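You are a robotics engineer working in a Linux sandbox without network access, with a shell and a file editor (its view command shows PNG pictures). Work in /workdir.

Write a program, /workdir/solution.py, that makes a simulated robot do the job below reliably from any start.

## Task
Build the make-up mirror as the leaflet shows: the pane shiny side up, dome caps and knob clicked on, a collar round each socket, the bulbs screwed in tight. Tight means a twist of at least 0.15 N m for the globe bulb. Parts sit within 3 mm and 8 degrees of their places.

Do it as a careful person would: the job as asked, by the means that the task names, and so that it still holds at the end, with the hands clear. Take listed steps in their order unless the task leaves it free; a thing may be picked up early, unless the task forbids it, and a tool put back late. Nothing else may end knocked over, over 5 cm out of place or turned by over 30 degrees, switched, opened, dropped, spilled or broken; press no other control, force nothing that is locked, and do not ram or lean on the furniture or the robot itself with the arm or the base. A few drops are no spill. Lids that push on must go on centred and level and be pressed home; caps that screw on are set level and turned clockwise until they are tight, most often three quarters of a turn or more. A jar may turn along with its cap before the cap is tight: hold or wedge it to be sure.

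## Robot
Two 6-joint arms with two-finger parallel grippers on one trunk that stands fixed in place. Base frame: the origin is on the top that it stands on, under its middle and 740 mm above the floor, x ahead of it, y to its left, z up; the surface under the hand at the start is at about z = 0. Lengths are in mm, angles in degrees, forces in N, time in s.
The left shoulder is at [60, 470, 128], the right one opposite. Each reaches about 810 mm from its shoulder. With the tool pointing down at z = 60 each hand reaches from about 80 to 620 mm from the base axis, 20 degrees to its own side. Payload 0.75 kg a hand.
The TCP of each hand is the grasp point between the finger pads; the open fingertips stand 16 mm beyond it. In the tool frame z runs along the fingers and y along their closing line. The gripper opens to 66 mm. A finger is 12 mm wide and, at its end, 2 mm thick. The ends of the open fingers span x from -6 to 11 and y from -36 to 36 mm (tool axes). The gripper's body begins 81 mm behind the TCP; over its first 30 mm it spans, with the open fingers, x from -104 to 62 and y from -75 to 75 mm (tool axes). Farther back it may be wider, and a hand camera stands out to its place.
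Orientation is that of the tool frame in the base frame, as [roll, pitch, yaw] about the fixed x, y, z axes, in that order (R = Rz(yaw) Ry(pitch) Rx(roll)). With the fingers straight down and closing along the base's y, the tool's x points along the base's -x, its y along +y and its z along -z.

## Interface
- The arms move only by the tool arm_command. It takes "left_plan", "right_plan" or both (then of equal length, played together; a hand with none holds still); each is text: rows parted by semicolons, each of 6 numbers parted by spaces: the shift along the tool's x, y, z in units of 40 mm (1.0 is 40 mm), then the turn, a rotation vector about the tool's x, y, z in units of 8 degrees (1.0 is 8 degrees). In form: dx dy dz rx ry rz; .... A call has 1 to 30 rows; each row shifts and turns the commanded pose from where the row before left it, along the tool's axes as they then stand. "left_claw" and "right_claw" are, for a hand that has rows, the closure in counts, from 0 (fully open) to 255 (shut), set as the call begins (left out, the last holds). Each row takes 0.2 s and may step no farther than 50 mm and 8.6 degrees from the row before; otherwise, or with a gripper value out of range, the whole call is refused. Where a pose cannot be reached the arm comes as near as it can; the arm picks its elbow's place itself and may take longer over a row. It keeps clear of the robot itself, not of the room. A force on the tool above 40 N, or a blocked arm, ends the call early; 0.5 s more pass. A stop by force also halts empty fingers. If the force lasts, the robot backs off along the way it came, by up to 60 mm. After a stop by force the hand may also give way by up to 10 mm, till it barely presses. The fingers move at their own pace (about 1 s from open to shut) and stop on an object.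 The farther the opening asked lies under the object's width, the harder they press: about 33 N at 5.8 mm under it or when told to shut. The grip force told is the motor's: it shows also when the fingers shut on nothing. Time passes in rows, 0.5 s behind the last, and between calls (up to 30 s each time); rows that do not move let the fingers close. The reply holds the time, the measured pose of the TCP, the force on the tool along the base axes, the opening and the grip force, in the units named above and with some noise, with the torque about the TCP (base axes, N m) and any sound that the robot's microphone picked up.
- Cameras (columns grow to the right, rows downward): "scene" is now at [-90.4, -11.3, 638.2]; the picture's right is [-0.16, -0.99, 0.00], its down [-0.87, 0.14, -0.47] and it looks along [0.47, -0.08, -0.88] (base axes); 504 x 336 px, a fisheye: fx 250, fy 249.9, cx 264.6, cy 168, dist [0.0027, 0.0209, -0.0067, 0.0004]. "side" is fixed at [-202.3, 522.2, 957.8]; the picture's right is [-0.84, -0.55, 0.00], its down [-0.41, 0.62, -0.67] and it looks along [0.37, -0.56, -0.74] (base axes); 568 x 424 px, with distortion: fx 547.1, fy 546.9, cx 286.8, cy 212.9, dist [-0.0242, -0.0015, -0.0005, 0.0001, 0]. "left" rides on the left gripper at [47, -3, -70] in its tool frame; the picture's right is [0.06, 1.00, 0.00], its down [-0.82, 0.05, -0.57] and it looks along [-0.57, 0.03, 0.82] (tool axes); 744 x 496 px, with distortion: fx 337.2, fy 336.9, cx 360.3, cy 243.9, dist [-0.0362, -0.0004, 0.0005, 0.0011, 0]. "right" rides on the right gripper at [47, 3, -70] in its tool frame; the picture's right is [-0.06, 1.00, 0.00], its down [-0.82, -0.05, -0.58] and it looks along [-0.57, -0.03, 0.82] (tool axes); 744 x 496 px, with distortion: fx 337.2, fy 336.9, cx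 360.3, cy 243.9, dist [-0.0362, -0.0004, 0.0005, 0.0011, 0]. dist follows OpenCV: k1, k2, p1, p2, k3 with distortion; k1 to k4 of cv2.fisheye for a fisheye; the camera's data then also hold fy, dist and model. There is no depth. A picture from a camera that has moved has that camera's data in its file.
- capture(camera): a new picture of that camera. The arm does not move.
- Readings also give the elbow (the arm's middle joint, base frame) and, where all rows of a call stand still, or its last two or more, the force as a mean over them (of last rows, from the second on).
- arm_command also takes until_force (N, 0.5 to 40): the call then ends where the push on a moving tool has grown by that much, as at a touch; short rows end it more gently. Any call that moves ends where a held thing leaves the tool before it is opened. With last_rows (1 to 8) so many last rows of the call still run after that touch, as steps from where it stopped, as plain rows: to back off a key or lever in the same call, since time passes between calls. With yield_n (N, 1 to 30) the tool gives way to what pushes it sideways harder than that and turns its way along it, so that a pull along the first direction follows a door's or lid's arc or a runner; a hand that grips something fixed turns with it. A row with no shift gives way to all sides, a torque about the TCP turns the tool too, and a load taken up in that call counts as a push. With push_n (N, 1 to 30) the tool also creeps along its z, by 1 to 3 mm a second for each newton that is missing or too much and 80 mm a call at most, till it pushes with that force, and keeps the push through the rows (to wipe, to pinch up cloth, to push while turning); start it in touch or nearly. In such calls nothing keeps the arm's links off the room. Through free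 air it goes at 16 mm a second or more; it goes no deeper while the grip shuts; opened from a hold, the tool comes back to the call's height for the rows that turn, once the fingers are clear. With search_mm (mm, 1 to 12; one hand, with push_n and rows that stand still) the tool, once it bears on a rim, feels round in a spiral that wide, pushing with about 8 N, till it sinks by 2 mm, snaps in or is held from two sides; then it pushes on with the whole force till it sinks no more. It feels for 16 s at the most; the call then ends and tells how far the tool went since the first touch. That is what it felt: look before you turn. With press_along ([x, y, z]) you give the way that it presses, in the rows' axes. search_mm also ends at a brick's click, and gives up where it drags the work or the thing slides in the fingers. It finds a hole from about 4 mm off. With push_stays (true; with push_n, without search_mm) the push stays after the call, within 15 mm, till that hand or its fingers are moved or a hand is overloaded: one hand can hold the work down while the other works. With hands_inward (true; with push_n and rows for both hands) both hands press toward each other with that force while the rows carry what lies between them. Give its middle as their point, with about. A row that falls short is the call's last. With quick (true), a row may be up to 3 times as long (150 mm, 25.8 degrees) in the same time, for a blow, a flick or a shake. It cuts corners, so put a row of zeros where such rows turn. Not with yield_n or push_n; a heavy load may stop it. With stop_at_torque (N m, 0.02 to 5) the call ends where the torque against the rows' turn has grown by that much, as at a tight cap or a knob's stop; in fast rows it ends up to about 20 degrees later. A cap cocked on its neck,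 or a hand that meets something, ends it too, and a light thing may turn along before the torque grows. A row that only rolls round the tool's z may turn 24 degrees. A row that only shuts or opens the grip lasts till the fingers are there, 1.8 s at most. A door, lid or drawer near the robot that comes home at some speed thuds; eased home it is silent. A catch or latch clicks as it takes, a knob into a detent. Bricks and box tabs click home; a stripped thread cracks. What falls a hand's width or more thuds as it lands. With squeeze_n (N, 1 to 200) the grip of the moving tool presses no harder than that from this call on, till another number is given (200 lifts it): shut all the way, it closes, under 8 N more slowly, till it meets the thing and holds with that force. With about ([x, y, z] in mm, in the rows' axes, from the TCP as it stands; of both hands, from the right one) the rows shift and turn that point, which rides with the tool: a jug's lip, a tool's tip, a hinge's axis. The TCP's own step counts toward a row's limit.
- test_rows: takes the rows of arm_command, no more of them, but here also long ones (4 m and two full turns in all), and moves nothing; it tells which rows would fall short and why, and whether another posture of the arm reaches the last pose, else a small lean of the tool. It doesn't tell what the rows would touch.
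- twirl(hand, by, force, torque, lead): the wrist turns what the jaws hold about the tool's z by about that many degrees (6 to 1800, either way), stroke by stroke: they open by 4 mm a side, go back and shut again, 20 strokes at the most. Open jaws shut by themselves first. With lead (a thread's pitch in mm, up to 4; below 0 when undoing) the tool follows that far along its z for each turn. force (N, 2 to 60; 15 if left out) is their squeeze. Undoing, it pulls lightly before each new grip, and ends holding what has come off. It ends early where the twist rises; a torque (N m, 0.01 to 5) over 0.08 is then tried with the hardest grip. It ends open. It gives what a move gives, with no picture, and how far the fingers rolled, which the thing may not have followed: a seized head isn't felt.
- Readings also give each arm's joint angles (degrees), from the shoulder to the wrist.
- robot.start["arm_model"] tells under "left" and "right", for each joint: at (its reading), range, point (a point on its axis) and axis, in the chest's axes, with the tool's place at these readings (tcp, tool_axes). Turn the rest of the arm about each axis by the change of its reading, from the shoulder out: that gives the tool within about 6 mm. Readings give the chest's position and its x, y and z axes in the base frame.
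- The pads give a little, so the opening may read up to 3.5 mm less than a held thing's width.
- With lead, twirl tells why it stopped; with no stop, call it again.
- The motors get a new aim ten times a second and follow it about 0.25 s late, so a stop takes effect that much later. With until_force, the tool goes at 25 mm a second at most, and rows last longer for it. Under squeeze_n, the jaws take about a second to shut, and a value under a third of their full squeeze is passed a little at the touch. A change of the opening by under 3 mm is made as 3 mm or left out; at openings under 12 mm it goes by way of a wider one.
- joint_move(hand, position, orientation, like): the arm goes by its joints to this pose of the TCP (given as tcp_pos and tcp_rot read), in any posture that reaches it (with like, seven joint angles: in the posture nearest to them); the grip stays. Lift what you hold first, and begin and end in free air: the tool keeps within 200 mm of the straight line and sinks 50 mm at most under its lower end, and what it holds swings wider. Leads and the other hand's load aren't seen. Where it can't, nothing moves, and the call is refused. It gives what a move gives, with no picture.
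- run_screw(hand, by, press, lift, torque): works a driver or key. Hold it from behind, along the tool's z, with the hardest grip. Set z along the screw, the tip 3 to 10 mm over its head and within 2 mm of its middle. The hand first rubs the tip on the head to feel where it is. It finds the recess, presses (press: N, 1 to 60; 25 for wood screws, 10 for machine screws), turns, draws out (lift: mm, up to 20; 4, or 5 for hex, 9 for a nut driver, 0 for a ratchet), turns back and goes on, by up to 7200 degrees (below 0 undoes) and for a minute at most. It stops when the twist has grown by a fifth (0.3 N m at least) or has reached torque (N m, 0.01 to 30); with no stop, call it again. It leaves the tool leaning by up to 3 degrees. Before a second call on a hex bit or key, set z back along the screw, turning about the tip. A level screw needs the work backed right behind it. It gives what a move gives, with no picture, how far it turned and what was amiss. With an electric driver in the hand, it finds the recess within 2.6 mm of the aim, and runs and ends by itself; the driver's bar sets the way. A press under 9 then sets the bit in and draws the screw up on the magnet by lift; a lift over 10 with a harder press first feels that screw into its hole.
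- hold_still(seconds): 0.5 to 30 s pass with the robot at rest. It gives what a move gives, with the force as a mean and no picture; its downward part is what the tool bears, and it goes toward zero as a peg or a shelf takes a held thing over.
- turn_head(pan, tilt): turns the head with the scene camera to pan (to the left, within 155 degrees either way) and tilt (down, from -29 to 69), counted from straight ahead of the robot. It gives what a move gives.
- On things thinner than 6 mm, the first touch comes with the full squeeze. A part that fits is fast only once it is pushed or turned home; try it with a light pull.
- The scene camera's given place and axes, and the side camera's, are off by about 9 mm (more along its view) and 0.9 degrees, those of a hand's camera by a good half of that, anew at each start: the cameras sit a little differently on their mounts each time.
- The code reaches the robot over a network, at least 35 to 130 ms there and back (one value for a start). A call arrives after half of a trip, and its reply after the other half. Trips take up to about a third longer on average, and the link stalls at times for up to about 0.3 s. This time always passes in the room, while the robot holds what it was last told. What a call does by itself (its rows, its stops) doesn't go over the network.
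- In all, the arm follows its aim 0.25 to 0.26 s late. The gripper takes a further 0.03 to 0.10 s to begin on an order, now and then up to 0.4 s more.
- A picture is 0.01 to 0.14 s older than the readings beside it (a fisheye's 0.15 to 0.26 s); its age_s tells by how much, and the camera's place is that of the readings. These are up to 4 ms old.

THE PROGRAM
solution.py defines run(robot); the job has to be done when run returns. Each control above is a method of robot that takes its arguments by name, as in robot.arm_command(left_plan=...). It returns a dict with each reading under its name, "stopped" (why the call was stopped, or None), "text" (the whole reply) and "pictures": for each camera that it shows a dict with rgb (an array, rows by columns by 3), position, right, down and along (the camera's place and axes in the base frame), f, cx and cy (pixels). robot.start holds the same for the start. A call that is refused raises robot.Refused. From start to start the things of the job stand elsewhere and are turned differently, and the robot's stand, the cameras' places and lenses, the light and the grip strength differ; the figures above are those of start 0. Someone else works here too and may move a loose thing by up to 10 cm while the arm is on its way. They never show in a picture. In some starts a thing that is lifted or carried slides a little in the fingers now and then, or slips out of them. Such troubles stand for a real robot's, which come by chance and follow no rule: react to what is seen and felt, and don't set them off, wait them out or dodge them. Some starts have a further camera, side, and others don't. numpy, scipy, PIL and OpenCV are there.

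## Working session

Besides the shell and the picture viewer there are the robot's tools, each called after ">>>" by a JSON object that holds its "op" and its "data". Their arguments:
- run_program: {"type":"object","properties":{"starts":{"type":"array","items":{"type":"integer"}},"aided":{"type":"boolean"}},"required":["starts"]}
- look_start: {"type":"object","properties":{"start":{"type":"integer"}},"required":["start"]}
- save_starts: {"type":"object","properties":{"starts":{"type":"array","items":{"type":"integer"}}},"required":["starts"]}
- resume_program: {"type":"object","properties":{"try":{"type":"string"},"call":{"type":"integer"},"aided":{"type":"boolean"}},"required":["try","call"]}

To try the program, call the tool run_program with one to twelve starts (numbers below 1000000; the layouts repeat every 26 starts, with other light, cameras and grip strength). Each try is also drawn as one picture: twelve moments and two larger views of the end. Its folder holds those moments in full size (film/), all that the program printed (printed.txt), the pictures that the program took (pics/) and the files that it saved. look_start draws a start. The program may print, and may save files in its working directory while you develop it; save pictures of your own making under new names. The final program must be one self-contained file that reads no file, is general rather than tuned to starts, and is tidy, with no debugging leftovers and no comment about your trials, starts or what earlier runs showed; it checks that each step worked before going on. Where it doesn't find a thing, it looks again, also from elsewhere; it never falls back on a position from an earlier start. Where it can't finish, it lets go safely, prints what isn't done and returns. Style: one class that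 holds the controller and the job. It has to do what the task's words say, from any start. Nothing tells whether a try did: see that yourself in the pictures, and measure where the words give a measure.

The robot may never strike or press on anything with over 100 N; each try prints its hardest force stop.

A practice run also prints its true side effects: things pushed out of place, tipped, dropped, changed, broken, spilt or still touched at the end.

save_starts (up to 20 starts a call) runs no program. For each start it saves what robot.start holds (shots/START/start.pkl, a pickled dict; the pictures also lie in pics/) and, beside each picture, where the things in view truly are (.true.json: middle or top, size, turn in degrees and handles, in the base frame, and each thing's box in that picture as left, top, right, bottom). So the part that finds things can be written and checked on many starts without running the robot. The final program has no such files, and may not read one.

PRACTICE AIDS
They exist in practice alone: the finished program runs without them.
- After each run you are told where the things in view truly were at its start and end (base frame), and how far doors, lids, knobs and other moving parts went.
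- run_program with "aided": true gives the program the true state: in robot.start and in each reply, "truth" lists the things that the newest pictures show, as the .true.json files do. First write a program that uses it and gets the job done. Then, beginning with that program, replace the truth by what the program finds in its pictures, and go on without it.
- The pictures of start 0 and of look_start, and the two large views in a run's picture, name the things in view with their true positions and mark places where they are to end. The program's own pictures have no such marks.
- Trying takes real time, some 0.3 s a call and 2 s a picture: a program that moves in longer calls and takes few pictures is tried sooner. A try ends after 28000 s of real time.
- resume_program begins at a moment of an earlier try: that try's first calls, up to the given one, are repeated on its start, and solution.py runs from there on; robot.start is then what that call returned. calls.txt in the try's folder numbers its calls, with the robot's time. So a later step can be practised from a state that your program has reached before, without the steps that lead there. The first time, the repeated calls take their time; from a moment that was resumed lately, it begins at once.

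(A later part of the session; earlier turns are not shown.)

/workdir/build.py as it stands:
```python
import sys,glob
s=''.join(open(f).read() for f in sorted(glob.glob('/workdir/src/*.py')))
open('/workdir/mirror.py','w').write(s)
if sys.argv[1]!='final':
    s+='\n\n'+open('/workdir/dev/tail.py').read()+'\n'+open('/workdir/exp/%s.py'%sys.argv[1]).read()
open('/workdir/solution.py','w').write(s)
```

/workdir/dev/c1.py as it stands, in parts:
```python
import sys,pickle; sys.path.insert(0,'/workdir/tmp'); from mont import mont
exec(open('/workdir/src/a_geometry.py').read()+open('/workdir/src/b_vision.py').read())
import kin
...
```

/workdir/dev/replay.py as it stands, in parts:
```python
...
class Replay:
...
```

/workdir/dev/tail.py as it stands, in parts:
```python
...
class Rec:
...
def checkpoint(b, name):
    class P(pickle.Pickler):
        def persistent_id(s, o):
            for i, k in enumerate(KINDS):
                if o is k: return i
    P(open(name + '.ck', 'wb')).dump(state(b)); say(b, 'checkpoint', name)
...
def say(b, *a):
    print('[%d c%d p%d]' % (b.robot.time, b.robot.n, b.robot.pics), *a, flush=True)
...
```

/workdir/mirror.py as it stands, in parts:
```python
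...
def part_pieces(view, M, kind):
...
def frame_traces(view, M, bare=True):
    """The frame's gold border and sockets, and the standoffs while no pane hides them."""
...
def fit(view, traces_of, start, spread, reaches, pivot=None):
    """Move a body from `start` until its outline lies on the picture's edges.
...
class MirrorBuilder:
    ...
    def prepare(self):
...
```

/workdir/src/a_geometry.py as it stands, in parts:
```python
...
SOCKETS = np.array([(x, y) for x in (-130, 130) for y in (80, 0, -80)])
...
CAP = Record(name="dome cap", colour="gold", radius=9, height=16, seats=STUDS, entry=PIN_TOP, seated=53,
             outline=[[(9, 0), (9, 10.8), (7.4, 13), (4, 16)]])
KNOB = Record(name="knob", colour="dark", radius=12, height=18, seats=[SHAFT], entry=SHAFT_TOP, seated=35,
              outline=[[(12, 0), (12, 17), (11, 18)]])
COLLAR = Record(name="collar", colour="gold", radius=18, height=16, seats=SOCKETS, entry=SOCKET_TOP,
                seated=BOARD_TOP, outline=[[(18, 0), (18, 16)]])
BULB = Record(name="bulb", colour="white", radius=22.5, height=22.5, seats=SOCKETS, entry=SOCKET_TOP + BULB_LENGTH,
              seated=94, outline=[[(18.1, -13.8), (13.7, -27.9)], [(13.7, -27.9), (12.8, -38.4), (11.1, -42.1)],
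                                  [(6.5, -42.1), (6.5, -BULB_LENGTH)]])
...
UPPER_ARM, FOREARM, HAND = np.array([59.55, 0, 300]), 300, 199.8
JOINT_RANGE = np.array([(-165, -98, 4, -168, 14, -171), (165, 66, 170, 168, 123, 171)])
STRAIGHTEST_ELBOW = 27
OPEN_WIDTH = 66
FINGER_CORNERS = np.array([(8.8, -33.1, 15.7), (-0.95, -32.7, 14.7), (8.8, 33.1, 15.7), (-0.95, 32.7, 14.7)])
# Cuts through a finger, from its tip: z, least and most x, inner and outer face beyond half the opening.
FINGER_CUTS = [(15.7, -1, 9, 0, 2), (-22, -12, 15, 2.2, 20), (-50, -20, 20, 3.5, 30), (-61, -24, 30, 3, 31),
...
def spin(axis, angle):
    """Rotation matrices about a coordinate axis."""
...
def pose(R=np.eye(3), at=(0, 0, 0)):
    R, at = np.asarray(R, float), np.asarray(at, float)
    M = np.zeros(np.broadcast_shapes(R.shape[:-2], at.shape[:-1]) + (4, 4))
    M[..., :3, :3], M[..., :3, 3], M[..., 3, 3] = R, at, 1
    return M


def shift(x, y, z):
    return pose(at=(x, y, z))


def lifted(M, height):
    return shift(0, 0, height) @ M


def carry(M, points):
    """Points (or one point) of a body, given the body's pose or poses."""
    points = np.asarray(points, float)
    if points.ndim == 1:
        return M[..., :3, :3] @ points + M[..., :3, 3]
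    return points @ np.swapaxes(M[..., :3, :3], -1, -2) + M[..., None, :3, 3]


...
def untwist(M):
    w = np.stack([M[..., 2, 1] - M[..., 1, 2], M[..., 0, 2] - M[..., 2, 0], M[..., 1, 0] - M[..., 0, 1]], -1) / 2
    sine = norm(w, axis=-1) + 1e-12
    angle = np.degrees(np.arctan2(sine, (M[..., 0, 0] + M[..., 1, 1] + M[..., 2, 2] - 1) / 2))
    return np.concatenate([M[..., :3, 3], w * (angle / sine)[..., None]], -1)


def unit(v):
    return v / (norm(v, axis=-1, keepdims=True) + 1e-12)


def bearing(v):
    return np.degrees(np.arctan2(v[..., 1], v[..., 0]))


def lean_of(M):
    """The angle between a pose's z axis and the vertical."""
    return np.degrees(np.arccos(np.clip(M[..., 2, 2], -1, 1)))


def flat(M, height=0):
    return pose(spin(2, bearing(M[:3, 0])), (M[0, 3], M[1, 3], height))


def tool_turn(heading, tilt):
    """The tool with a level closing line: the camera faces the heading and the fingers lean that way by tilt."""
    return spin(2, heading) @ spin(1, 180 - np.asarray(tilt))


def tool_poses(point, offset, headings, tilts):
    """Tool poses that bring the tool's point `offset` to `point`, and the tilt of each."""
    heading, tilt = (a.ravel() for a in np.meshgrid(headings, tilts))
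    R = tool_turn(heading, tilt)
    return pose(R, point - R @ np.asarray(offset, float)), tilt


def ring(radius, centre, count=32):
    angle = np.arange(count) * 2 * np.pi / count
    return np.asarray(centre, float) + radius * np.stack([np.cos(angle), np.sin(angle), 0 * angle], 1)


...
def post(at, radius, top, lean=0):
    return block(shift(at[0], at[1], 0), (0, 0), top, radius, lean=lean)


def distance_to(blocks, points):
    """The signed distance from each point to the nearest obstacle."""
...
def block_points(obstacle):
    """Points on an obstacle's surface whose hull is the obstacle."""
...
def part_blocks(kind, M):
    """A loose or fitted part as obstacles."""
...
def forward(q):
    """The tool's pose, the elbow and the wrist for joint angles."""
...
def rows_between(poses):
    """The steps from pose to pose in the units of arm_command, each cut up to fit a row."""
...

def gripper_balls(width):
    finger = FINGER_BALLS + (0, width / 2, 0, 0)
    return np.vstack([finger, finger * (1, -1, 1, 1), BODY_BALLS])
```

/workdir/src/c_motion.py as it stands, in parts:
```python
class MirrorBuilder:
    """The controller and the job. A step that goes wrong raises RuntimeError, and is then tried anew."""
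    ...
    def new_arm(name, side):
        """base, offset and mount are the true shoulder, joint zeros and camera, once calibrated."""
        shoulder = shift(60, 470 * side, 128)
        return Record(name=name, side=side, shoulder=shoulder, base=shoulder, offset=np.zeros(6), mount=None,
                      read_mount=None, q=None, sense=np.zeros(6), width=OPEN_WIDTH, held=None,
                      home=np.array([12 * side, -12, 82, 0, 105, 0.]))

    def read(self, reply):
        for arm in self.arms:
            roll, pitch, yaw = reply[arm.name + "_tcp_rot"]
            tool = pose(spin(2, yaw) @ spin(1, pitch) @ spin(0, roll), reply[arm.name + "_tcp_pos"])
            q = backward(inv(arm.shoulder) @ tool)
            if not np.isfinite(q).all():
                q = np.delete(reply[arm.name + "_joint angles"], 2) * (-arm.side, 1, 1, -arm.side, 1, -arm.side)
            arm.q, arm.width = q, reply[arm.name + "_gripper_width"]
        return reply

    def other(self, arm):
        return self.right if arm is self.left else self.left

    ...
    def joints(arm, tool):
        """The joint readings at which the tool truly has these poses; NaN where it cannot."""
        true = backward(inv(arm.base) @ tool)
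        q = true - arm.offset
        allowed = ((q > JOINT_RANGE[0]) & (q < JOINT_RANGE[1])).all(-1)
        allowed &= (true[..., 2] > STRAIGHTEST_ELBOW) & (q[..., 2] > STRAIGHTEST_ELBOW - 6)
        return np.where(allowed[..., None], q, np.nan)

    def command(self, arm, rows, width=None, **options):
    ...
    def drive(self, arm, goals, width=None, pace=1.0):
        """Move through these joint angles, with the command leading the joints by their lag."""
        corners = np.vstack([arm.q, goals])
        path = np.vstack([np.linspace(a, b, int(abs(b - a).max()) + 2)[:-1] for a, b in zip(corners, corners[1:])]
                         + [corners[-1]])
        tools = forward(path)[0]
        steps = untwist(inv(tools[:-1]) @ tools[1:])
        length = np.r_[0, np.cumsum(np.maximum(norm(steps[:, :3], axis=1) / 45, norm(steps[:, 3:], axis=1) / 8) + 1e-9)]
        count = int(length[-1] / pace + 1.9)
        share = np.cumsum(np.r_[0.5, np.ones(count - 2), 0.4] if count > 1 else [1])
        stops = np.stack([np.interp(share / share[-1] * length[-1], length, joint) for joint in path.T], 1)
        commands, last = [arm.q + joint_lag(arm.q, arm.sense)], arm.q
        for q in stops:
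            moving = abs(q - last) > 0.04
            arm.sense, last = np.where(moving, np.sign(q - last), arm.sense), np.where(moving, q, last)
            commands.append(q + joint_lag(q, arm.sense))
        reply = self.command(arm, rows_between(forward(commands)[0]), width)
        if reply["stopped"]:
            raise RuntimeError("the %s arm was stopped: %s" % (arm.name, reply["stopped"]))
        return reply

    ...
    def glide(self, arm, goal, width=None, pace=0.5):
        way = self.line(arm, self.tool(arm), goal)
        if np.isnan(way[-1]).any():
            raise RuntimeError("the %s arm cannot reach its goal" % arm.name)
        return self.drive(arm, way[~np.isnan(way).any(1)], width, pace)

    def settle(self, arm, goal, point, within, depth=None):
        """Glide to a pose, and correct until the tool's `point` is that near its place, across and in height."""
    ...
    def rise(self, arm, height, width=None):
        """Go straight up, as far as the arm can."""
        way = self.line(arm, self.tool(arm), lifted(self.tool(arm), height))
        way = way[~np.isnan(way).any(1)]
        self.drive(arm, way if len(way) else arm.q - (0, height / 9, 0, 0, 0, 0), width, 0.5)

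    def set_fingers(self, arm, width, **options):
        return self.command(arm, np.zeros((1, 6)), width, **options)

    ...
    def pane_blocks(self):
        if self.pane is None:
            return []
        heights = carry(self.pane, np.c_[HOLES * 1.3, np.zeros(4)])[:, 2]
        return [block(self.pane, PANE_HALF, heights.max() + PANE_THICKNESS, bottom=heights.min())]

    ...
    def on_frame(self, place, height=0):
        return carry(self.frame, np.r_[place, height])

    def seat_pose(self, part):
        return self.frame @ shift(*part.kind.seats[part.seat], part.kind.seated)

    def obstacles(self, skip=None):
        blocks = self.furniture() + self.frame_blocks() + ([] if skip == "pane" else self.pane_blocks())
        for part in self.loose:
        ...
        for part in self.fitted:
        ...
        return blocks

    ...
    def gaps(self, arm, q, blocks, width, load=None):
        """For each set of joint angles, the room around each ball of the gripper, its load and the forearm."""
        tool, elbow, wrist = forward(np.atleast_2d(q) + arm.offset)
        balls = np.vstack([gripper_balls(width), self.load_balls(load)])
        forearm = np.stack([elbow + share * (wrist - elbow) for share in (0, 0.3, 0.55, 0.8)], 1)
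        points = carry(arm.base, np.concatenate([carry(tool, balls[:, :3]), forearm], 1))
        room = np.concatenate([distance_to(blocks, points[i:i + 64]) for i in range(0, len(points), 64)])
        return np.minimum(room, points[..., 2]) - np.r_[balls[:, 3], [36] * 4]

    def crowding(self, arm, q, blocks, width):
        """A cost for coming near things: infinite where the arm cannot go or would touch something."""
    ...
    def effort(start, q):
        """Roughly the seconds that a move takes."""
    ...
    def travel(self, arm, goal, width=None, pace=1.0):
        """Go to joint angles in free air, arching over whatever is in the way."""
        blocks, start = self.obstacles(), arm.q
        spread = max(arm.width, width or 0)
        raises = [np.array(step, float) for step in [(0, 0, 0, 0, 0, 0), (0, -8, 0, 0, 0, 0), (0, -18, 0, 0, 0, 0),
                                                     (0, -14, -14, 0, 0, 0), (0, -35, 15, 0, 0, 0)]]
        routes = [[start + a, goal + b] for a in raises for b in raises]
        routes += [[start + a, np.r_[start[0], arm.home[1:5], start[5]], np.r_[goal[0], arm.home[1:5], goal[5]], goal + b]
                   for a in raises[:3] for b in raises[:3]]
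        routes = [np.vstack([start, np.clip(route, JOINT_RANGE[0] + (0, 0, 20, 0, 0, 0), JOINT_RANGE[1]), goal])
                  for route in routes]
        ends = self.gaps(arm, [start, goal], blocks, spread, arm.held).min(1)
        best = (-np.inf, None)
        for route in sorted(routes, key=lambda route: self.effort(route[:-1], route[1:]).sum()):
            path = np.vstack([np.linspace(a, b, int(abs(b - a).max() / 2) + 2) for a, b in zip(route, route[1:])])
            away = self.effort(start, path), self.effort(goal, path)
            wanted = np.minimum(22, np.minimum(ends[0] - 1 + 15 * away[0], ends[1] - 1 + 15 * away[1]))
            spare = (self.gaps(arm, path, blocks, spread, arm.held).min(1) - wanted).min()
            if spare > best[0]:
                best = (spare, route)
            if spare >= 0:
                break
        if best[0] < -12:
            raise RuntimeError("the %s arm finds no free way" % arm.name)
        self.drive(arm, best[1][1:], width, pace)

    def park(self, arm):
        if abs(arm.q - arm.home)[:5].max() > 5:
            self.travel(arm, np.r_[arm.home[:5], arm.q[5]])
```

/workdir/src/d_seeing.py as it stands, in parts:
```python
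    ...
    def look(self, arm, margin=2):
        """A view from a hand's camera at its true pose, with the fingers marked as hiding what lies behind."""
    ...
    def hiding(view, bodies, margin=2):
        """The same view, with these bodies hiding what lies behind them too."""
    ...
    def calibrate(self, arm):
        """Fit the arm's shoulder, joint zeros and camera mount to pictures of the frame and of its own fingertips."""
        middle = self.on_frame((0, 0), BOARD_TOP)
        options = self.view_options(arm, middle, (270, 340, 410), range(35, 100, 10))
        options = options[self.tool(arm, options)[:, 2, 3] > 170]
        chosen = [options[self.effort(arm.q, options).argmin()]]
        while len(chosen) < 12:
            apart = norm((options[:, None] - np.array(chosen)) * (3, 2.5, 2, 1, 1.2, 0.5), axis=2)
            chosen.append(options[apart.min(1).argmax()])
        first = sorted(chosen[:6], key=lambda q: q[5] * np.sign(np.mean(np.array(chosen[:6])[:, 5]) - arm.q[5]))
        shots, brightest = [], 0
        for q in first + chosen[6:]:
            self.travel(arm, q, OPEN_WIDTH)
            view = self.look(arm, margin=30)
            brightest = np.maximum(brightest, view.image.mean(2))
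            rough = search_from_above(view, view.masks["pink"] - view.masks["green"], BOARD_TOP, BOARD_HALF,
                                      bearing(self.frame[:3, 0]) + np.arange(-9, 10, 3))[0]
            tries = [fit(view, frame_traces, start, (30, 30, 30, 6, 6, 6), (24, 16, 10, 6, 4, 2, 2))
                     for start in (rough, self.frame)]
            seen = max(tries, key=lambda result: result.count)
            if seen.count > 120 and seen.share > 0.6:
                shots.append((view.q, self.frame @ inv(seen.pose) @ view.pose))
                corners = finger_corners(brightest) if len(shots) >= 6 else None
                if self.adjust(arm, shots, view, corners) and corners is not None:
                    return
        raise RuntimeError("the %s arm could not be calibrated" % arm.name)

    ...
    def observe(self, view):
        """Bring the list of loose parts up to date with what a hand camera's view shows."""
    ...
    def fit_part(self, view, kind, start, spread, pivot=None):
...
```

```bash
cd /workdir
python - <<'E'
import re
s=open('src/a_geometry.py').read()
s=s.replace("""JOINT_RANGE = np.array([(-165, -98, 4, -168, 14, -171), (165, 66, 170, 168, 123, 171)])
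STRAIGHTEST_ELBOW = 27
""","""STRAIGHTEST_ELBOW = 27
JOINT_RANGE = np.array([(-75.5, -70, STRAIGHTEST_ELBOW - 6, -165, 14, -171), (61, 66, 158, 165, 123, 171)])  # left arm
MIRRORED = np.array([-1, 1, 1, -1, 1, -1])
""")
s=s.replace('''def ring(radius''','''def turn_onto(a, b):
    """The least rotation that brings the direction a onto b."""
    axis = np.cross(a, b)
    return cv2.Rodrigues(unit(axis) * np.arctan2(norm(axis), a @ b))[0]


def placements(grip, point, lean, headings=range(0, 360, 10)):
    """Tool poses that bring a held part's origin to a point with its axis leaning so, the closing line about level."""
    tilts = np.arange(-85, 86)
    off = abs(lean_of(tool_turn(0, tilts) @ grip[:3, :3]) - lean)
    R = tool_turn(0, tilts[(off + 0.1 * abs(tilts)).argmin()])
    axis = R @ grip[:3, 2]
    R = spin(2, np.array(headings)) @ turn_onto(axis, spin(2, bearing(axis)) @ spin(1, lean)[:, 2]) @ R
    return pose(R, point - R @ grip[:3, 3])


def ring(radius''')
s=s.replace('''def gripper_balls(width):''','''# What the robot's own controller keeps the grippers out of, by its readings.
KEEP_OUT = [post((60, 470), 113, 165), post((60, -470), 113, 165), post((0, 0), 55, 700, lean=-0.03)]


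def gripper_balls(width):''')
open('src/a_geometry.py','w').write(s)

s=open('src/c_motion.py').read()
s=s.replace('''width=OPEN_WIDTH, held=None,
''','''width=OPEN_WIDTH, held=None,
                      range=JOINT_RANGE if side > 0 else np.sort(JOINT_RANGE * MIRRORED, axis=0),
''')
s=s.replace('''* (-arm.side, 1, 1, -arm.side, 1, -arm.side)''','''* (MIRRORED if arm.side > 0 else 1)''')
s=s.replace('''        allowed = ((q > JOINT_RANGE[0]) & (q < JOINT_RANGE[1])).all(-1)
        allowed &= (true[..., 2] > STRAIGHTEST_ELBOW) & (q[..., 2] > STRAIGHTEST_ELBOW - 6)
''','''        allowed = ((q > arm.range[0]) & (q < arm.range[1])).all(-1) & (true[..., 2] > STRAIGHTEST_ELBOW)
''')
s=s.replace("np.clip(route, JOINT_RANGE[0] + (0, 0, 20, 0, 0, 0), JOINT_RANGE[1]), goal])\n                  for route in routes]","np.clip(route, *arm.range), goal]) for route in routes]")
s=s.replace("rows_between(forward(commands)[0]), width)","rows_between(forward(commands + commands[-1:] * 2)[0]), width)")
s=s.replace('''        tool, elbow, wrist = forward(np.atleast_2d(q) + arm.offset)
''','''        q = np.atleast_2d(q)
        tool, elbow, wrist = forward(q + arm.offset)
''')
s=s.replace('''        return np.minimum(room, points[..., 2]) - np.r_''','''        read = carry(arm.shoulder @ forward(q)[0], gripper_balls(width)[:, :3])
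        room[:, :read.shape[1]] = np.minimum(room[:, :read.shape[1]], distance_to(KEEP_OUT, read))
        return np.minimum(room, points[..., 2]) - np.r_''')
s=s.replace('''        self.drive(arm, best[1][1:], width, pace)
''','''        self.drive(arm, best[1][1:], width, pace)
        if norm((self.tool(arm) - self.tool(arm, goal))[:3, 3]) > 25:
            raise RuntimeError("the %s arm fell short of its goal" % arm.name)
''')
open('src/c_motion.py','w').write(s)

s=open('src/d_seeing.py').read()
s=s.replace("(270, 340, 410), range(35, 100, 10))","(290, 350, 410), range(50, 100, 8))")
s=s.replace("seen.count > 120 and seen.share > 0.6","seen.count > 150 and seen.share > 0.75")
s=s.replace('''            self.travel(arm, q, OPEN_WIDTH)
            view = self.look(arm, margin=30)
''','''            try:
                self.travel(arm, q, OPEN_WIDTH)
            except RuntimeError as trouble:
                print(trouble)
            view = self.look(arm, margin=30)
''')
open('src/d_seeing.py','w').write(s)
E
cat > src/e_parts.py <<'E'
    # ---- Choosing grasps ----

    @staticmethod
    def opening(kind):
        return min(2 * kind.radius + 20, OPEN_WIDTH)

    def best(self, arm, tools, blocks, width, back=(0, 0, 0), up=0, near=None):
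        """Costs of tool poses that are reached from a pose `back` along the tool and `up`."""
        q, before = self.joints(arm, tools), self.joints(arm, lifted(tools @ shift(*back), up))
        q[np.isnan(before).any(1) | (abs(q - before).max(1) > 50)] = np.nan
        cost = self.crowding(arm, q, blocks, width)
        before[~np.isfinite(cost)] = np.nan
        cost += self.crowding(arm, before, blocks, width) / 2
        strain = np.maximum(8 - np.minimum(q - arm.range[0], arm.range[1] - q), 0) * (1, 1, 1, 1, 2, 1)
        strain = strain.sum(1) / 4 + np.maximum(45 - q[:, 2], 0) / 10 + abs(q[:, 3]) / 60
        return np.nan_to_num(cost + strain, nan=np.inf, posinf=np.inf) + self.effort(arm.q if near is None else near, q) / 4

    def grasp_poses(self, part):
        """Tool poses that hold a part between the fingertips, and the tilt of each."""
        kind, headings = part.kind, np.arange(0, 360, 10)
        if kind is BULB:
            headings = headings + bearing(part.pose[:3, 2])
            return tool_poses(part.pose[:3, 3], (3.8, 0, 7), headings, np.arange(-45, 55, 9))
        tools, tilts = tool_poses(carry(part.pose, (0, 0, 0)), (3.8, 0, 11.7), headings, np.arange(-40, 50, 8))
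        lowest = 4 * np.cos(np.radians(tilts)) + 5 * abs(np.sin(np.radians(tilts)))
        tools[:, 2, 3] += lowest + (3 if kind is CAP else 5.5)
        return tools, tilts

    def grasps(self, arm, part, to_fit):
        """The best grasp at each tilt, as records of cost, tool pose and the part's pose in the tool."""
        tools, tilts = self.grasp_poses(part)
        blocks, extra = self.obstacles(skip=part), abs(tilts) / 25
        if part.kind is BULB:
            blocks += part_blocks(BULB, part.pose)[1:]
            base = -(inv(tools) @ part.pose)[:, :3, 2]
            slant = np.degrees(np.arctan2(base[:, 0], base[:, 2]))
            fits = (slant > 26) & (slant < 66) & (abs(base[:, 1]) < 0.35)
            if to_fit or lean_of(part.pose) < 30:
                extra = np.where(fits, abs(slant - 38) / 8 + 8 * abs(base[:, 1]), np.inf)
        cost = np.full(len(tools), np.inf)
        tried = np.isfinite(extra)
        if tried.any():
            cost[tried] = extra[tried] + self.best(arm, tools[tried], blocks, self.opening(part.kind), (0, 0, -HOVER))
            cost[np.isnan(self.joints(arm, lifted(tools, 25))).any(1)] = np.inf
        picks = [np.where(tilts == tilt, cost, np.inf).argmin() for tilt in set(tilts[np.isfinite(cost)])]
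        return sorted((Record(arm=arm, part=part, cost=cost[i], tool=tools[i], grip=inv(tools[i]) @ part.pose) for i in picks),
                      key=lambda grasp: grasp.cost)

    def open_seats(self, kind):
        return [seat for seat in range(len(kind.seats))
                if not any(part.kind is kind and part.seat == seat for part in self.fitted)]

    def insertion(self, arm, kind, grip, seats, near=None):
        """The best seat and tool pose (with the part seated) for a grip; None if the arm reaches none."""
        blocks, best = self.obstacles(), None
        for seat in seats:
            tools = placements(grip, self.on_frame(kind.seats[seat], kind.seated), 0)
            cost = self.best(arm, tools, blocks, 2 * kind.radius + 10, up=kind.entry - kind.seated + 20, near=near)
            if cost.min() < (best.cost if best else np.inf):
                best = Record(cost=cost.min(), tool=tools[cost.argmin()], seat=seat)
        return best

    def direct_plan(self, arm, part):
        """The best grasp from which the same arm can fit the part; None if there is none."""
        best = None
        for grasp in self.grasps(arm, part, True)[:6]:
            if best and grasp.cost > best.cost:
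                break
            place = self.insertion(arm, part.kind, grasp.grip, self.open_seats(part.kind), self.joints(arm, grasp.tool))
            if place and (best is None or grasp.cost + place.cost < best.cost):
                best = Record(cost=grasp.cost + place.cost, grasp=grasp, place=place)
        return best

    # ---- Handling the small parts ----

    def pick(self, grasp):
        """Look at the part from close by, take it and lift it."""
        arm, part, tool = grasp.arm, grasp.part, grasp.tool
        kind, width = part.kind, self.opening(part.kind)
        self.park(self.other(arm))
        self.travel(arm, self.joints(arm, tool @ shift(0, 0, -HOVER)), width)
        part.doubt = np.inf
        self.observe(self.look(arm))
        seen = [new for new in self.loose if new.kind is kind and new.doubt < 400 and norm((new.pose - part.pose)[:3, 3]) < 20]
        if not seen:
            self.loose = [other for other in self.loose if other is not part]
            raise RuntimeError("the %s is no longer where it was" % kind.name)
        tool, part = pose(at=(seen[0].pose - part.pose)[:3, 3]) @ tool, seen[0]
        if not np.isfinite(self.crowding(arm, self.joints(arm, tool[None]), self.obstacles(skip=part), width)[0]):
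            raise RuntimeError("something is in the way of the grasp")
        point = carry(inv(tool), part.pose[:3, 3])
        self.settle(arm, tool @ shift(0, 0, -20), point, 2.5, 4)
        self.settle(arm, tool, point, 1.3)
        grip = inv(self.tool(arm)) @ part.pose
        self.set_fingers(arm, 0)
        self.loose = [other for other in self.loose if other is not part]
        if abs(arm.width - 2 * kind.radius + 1.5) > 4:
            self.set_fingers(arm, width)
            raise RuntimeError("the fingers closed to %.0f mm, not on the %s" % (arm.width, kind.name))
        grip[1, 3] -= carry(grip, (0, 0, 0 if kind is BULB else 8))[1]
        arm.held = Record(kind=kind, grip=grip)
        self.rise(arm, 55)

    def measure_grip(self, arm, view):
        """Find how the held part lies in the fingers now."""
        held = arm.held
        if abs(arm.width - 2 * held.kind.radius + 1.5) > 4:
            raise RuntimeError("the %s has slipped out" % held.kind.name)
        start = view.tool @ held.grip
        pivot = pose(view.tool[:3, :3], carry(start, (0, 0, 0 if held.kind is BULB else 8)))
        seen = self.fit_part(view, held.kind, start, (3, 0.7, 3, 6, 10, 6) if held.kind is BULB else (2, 0.5, 2, 1, 3, 0), pivot)
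        if seen.share < 0.6:
            raise RuntimeError("the %s is not seen well in the fingers" % held.kind.name)
        held.grip = inv(view.tool) @ seen.pose
        return seen

    def measure_frame(self, view, bodies=()):
        """The frame's pose as this view has it. The pose that is kept follows it over the table."""
        bodies = list(bodies) + [carry(M, piece) for part in self.fitted if part.kind is BULB
                                 for M in [self.seat_pose(part)] for piece in part_pieces(view, M, BULB)]
        bodies += [block_points(obstacle) for obstacle in self.pane_blocks()]
        view = self.hiding(view, bodies)
        seen = fit(view, lambda v, M: frame_traces(v, M, not self.pane_fitted), self.frame, (3, 3, 0.7, 0.15, 0.15, 0.6), (12, 7, 4, 2, 2))
        if seen.count < 20 or seen.share < 0.5:
            raise RuntimeError("the frame is not where it was")
        self.frame = flat(seen.pose)
        return seen

    def aim(self, arm, place):
        """Hover over a seat, measure both the frame and the grip, and give the tool pose with the part at its entry."""
        kind = arm.held.kind
        self.travel(arm, self.joints(arm, lifted(place.tool, kind.entry - kind.seated + 20)))
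        view = self.look(arm)
        held = self.measure_grip(arm, view)
        frame = self.measure_frame(view, [carry(held.pose, piece) for piece in part_pieces(view, held.pose, kind)]).pose
        R = turn_onto(place.tool[:3, :3] @ arm.held.grip[:3, 2], frame[:3, 2]) @ place.tool[:3, :3]
        return pose(R, carry(frame, np.r_[kind.seats[place.seat], kind.entry]) - R @ arm.held.grip[:3, 3])

E
sed -i 's/^OPEN_WIDTH = 66/OPEN_WIDTH = 66\nHOVER = 45  # how far short of a grasp the last look is taken/' src/a_geometry.py
cat >> dev/tail.py <<'E'
def brief(b, arm, r):
    import re
    t = [l for l in r['text'].split('\n') if not re.match(r'(left|right)[_ ](tcp|force|ft|grip|grasp|joint|elbow|mean)|chest|head|time', l)]
    return 'F %s w %.1f %s' % (np.array(r.get(arm.name + '_mean force', r[arm.name + '_force'])), arm.width, ' '.join(t)[:260])
def where(b, arm, seat):
    return carry(b.tool(arm), arm.held.grip[:3, 3]) - b.on_frame(arm.held.kind.seats[seat])
E
cat > exp/ins.py <<'E'
def run(robot):
    b = MirrorBuilder(Rec(robot))
    try:
        b.prepare(); checkpoint(b, 'prep')
        for kind in (CAP, KNOB, COLLAR, BULB):
            plans = [p for part in b.loose if part.kind is kind for arm in b.arms for p in [b.direct_plan(arm, part)] if p]
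            p = min(plans, key=lambda p: p.cost); arm = p.grasp.arm; seat = p.place.seat
            say(b, kind.name, arm.name, 'cost %.1f' % p.cost, 'tilt %.0f' % (180 - lean_of(p.grasp.tool)), 'seat', seat)
            b.pick(p.grasp); g0 = arm.held.grip; say(b, 'w', arm.width)
            entry = b.aim(arm, p.place); say(b, 'grip change', untwist(inv(g0) @ arm.held.grip)); pt = arm.held.grip[:3, 3]
            b.settle(arm, lifted(entry, 3), pt, 0.5, 1.2); say(b, 'above', where(b, arm, seat))
            r = b.glide(arm, lifted(entry, -5), pace=0.05); say(b, 'in', where(b, arm, seat), brief(b, arm, r)); b.look(arm)
            down = [float(v) for v in -b.tool(arm)[2, :3]]
            if kind is COLLAR: r = b.glide(arm, lifted(entry, -17.5), pace=0.1)
            else: r = b.command(arm, np.zeros((12, 6)), push_n=3 if kind is BULB else 20, press_along=down)
            say(b, 'pushed', where(b, arm, seat), brief(b, arm, r)); b.look(arm)
            r = b.set_fingers(arm, 2 * kind.radius + 12); say(b, 'opened', where(b, arm, seat), brief(b, arm, r))
            arm.held = None; b.glide(arm, b.tool(arm) @ shift(0, 0, -40)); b.look(arm); b.fitted.append(Record(kind=kind, seat=seat))
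        checkpoint(b, 'stood')
        tools, tilts = tool_poses(b.on_frame(SOCKETS[seat], 96), (0, 0, 7), np.arange(0, 360, 10), [0]); q = b.joints(arm, tools); i = np.nanargmin(abs(q[:, 5]))
        b.travel(arm, b.joints(arm, lifted(tools[i], 40)), 66); v = b.look(arm); s = b.fit_part(v, BULB, shift(*b.on_frame(SOCKETS[seat], 98)), (4, 4, 4, 5, 5, 0))
        say(b, 'bulb', s.pose[:3, 3] - b.on_frame(SOCKETS[seat]), lean_of(s.pose), s.share)
        goal = pose(tools[i][:3, :3], s.pose[:3, 3] + (0, 0, 7)); b.settle(arm, goal, (0, 0, 7), 1)
        for i in range(2):
            r = b.read(b.robot.twirl(hand=arm.name, by=900, torque=0.2, lead=2.8)); say(b, 'twirl', b.tool(arm)[:3, 3] - b.on_frame(SOCKETS[seat]), brief(b, arm, r)); b.look(arm)
        b.rise(arm, 50); b.look(arm)
    except Exception: traceback.print_exc()
E
python build.py ins
```

```text
(no output)
```

>>> {"op": "run_program", "data": {"starts": [6,17]}}

```text
start 6: the program ran to its end; ended at 175 s after 103 calls; force stops 0; side effects: none; picture: runs/011_start6/film.png
truly, at the start (base frame, mm): mirror frame middle [345.0, 50.0, 31.0], turned -90.0 degrees; mirror pane middle [415.0, 349.0, 33.0], turned -74.0 degrees; socket collar middle [86.0, -333.0, 8.0], turned -109.0 degrees; socket collar middle [256.0, -173.0, 8.0], turned -25.0 degrees; socket collar middle [159.0, -312.0, 8.0], turned -91.0 degrees; socket collar middle [82.0, -105.0, 8.0], turned 63.0 degrees; socket collar middle [220.0, -270.0, 8.0], turned 169.0 degrees; socket collar middle [268.0, -442.0, 8.0], turned -78.0 degrees; dome cap middle [124.0, 303.0, 8.0], turned 8.0 degrees; dome cap middle [358.0, 253.0, 8.0], turned -151.0 degrees; dome cap middle [530.0, 171.0, 8.0], turned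 -19.0 degrees; dome cap middle [330.0, 486.0, 8.0], turned -158.0 degrees; dimmer knob middle [507.0, 251.0, 9.0], turned -17.0 degrees; globe bulb middle [321.0, -215.0, 18.0], turned -114.0 degrees; globe bulb middle [625.0, -304.0, 18.0], turned 107.0 degrees; globe bulb middle [96.0, -238.0, 18.0], turned -73.0 degrees
truly, at the end (base frame, mm): mirror frame middle [345.0, 50.0, 31.0], turned -90.0 degrees; mirror pane middle [415.0, 349.0, 33.0], turned -74.0 degrees; socket collar middle [86.0, -333.0, 8.0], turned -109.0 degrees; socket collar middle [256.0, -173.0, 8.0], turned -25.0 degrees; socket collar middle [159.0, -312.0, 8.0], turned -91.0 degrees; socket collar middle [82.0, -105.0, 8.0], turned 63.0 degrees; socket collar middle [220.0, -270.0, 8.0], turned 169.0 degrees; socket collar middle [268.0, -442.0, 8.0], turned -78.0 degrees; dome cap middle [124.0, 303.0, 8.0], turned 8.0 degrees; dome cap middle [530.0, 171.0, 8.0], turned -19.0 degrees; dome cap middle [292.0, 116.0, 61.0], turned 142.0 degrees; dimmer knob middle [247.0, 50.0, 44.0], turned -67.0 degrees; globe bulb middle [321.0, -215.0, 18.0], turned -114.0 degrees; globe bulb middle [625.0, -304.0, 18.0], turned 107.0 degrees; globe bulb middle [96.0, -238.0, 18.0], turned -73.0 degrees; globe bulb middle [503.0, -473.0, 18.0], turned -136.0 degrees
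[121 c66 p31] checkpoint prep
[121 c66 p31] dome cap left cost 1.5 tilt 0 seat 0
[130 c72 p32] w 16.8
[133 c74 p33] grip change [-0.36 -0.36  1.26 -0.08  0.14 -0.  ]
[134 c75 p33] above [-0.    0.39 64.54]
[136 c76 p33] in [-0.52  0.15 56.87] F [ 0.32 -0.88  4.4 ] w 16.8 
[139 c78 p34] pushed [-0.02 -0.02 50.91] F [-3.4   5.06 20.61] w 16.8 heard: snap
[140 c80 p35] opened [-0.03  0.02 41.57] F [-1.    0.87  9.73] w 29.8 
[142 c82 p36] knob left cost 1.3 tilt 0 seat 0
[152 c88 p37] w 22.6
[155 c90 p38] grip change [-0.25  0.16  1.    0.1  -0.07  0.  ]
[159 c93 p38] above [ 0.16  0.04 50.36]
[161 c94 p38] in [-0.05  0.43 42.89] F [ 0.15 -1.96  5.96] w 22.6 
[164 c96 p39] pushed [-0.08  0.14 33.95] F [-3.02  5.27 19.81] w 22.4 heard: snap
[165 c98 p40] opened [ 2.43 -2.52 28.59] F [-1.43  2.91 11.1 ] w 36.0 
[167 c100 p41] collar right cost 1.2 tilt 0 seat 5
Traceback (most recent call last):
  File "solution.py", line 1265, in run
    b.pick(p.grasp); g0 = arm.held.grip; say(b, 'w', arm.width)
    ~~~~~~^^^^^^^^^
  File "solution.py", line 1146, in pick
    raise RuntimeError("the %s is no longer where it was" % kind.name)
RuntimeError: the collar is no longer where it was

start 17: the program ran to its end; ended at 151 s after 95 calls; force stops 0; side effects: none; picture: runs/011_start17/film.png
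truly, at the start (base frame, mm): mirror frame middle [338.0, 16.0, 31.0], turned -90.0 degrees; mirror pane middle [383.0, 312.0, 33.0], turned -91.0 degrees; socket collar middle [429.0, -504.0, 8.0], turned -123.0 degrees; socket collar middle [238.0, -347.0, 8.0], turned -74.0 degrees; socket collar middle [201.0, -444.0, 8.0], turned 105.0 degrees; socket collar middle [156.0, -284.0, 8.0], turned -143.0 degrees; socket collar middle [126.0, -201.0, 8.0], turned 23.0 degrees; socket collar middle [264.0, -268.0, 8.0], turned 159.0 degrees; dome cap middle [131.0, 269.0, 8.0], turned 37.0 degrees; dome cap middle [259.0, 370.0, 8.0], turned 57.0 degrees; dome cap middle [126.0, 7.0, 8.0], turned -104.0 degrees; dome cap middle [159.0, 132.0, 8.0], turned 144.0 degrees; dimmer knob middle [187.0, 460.0, 9.0], turned 24.0 degrees; globe bulb middle [552.0, -346.0, 18.0], turned 163.0 degrees; globe bulb middle [393.0, -320.0, 48.0], turned -90.0 degrees; globe bulb middle [303.0, -497.0, 18.0], turned -50.0 degrees
truly, at the end (base frame, mm): mirror frame middle [338.0, 16.0, 31.0], turned -90.0 degrees; mirror pane middle [383.0, 312.0, 33.0], turned -91.0 degrees; socket collar middle [429.0, -504.0, 8.0], turned -123.0 degrees; socket collar middle [238.0, -347.0, 8.0], turned -74.0 degrees; socket collar middle [201.0, -444.0, 8.0], turned 105.0 degrees; socket collar middle [156.0, -284.0, 8.0], turned -143.0 degrees; socket collar middle [126.0, -201.0, 8.0], turned 23.0 degrees; socket collar middle [264.0, -268.0, 8.0], turned 159.0 degrees; dome cap middle [131.0, 269.0, 8.0], turned 37.0 degrees; dome cap middle [285.0, 82.0, 61.0], turned 27.0 degrees; dome cap middle [126.0, 7.0, 8.0], turned -104.0 degrees; dome cap middle [159.0, 132.0, 8.0],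 turned 144.0 degrees; dimmer knob middle [240.0, 16.0, 44.0], turned 14.0 degrees; globe bulb middle [552.0, -346.0, 18.0], turned 163.0 degrees; globe bulb middle [393.0, -320.0, 48.0], turned -90.0 degrees; globe bulb middle [303.0, -497.0, 18.0], turned -50.0 degrees
[89 c52 p24] checkpoint prep
[89 c52 p24] dome cap left cost 1.9 tilt 0 seat 0
[99 c59 p25] w 16.8
[102 c61 p26] grip change [ 0.01 -0.02  0.63 -0.01 -0.06  0.  ]
[109 c67 p26] above [-0.84  0.01 65.35]
[111 c68 p26] in [-0.12 -0.95 58.3 ] F [ 1.35 -2.52  5.31] w 16.8 
[114 c70 p27] pushed [ 1.79 -2.36 47.53] F [-1.48  2.05 19.01] w 16.8 heard: snap
[116 c72 p28] opened [ 1.81 -2.33 47.52] F [-1.66  2.69 -0.57] w 29.8 
[118 c74 p29] knob left cost 4.0 tilt 40 seat 0
[127 c80 p30] w 22.8
[131 c82 p31] grip change [-0.52 -0.07 -0.35 -0.2   0.91  0.17]
[136 c85 p31] above [ 0.37  0.03 50.06]
[138 c86 p31] in [-1.12 -0.14 43.44] F [ 4.99 -7.01  3.75] w 22.8 
[141 c88 p32] pushed [-1.16 -0.3  34.01] F [ 5.05 -3.84 18.11] w 22.8 heard: snap
[142 c90 p33] opened [-1.39  0.15 34.33] F [-9.97 14.42 -1.39] w 35.8 
[144 c92 p34] collar right cost 1.3 tilt 0 seat 4
Traceback (most recent call last):
  File "solution.py", line 1265, in run
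    b.pick(p.grasp); g0 = arm.held.grip; say(b, 'w', arm.width)
    ~~~~~~^^^^^^^^^
  File "solution.py", line 1146, in pick
    raise RuntimeError("the %s is no longer where it was" % kind.name)
RuntimeError: the collar is no longer where it was
```

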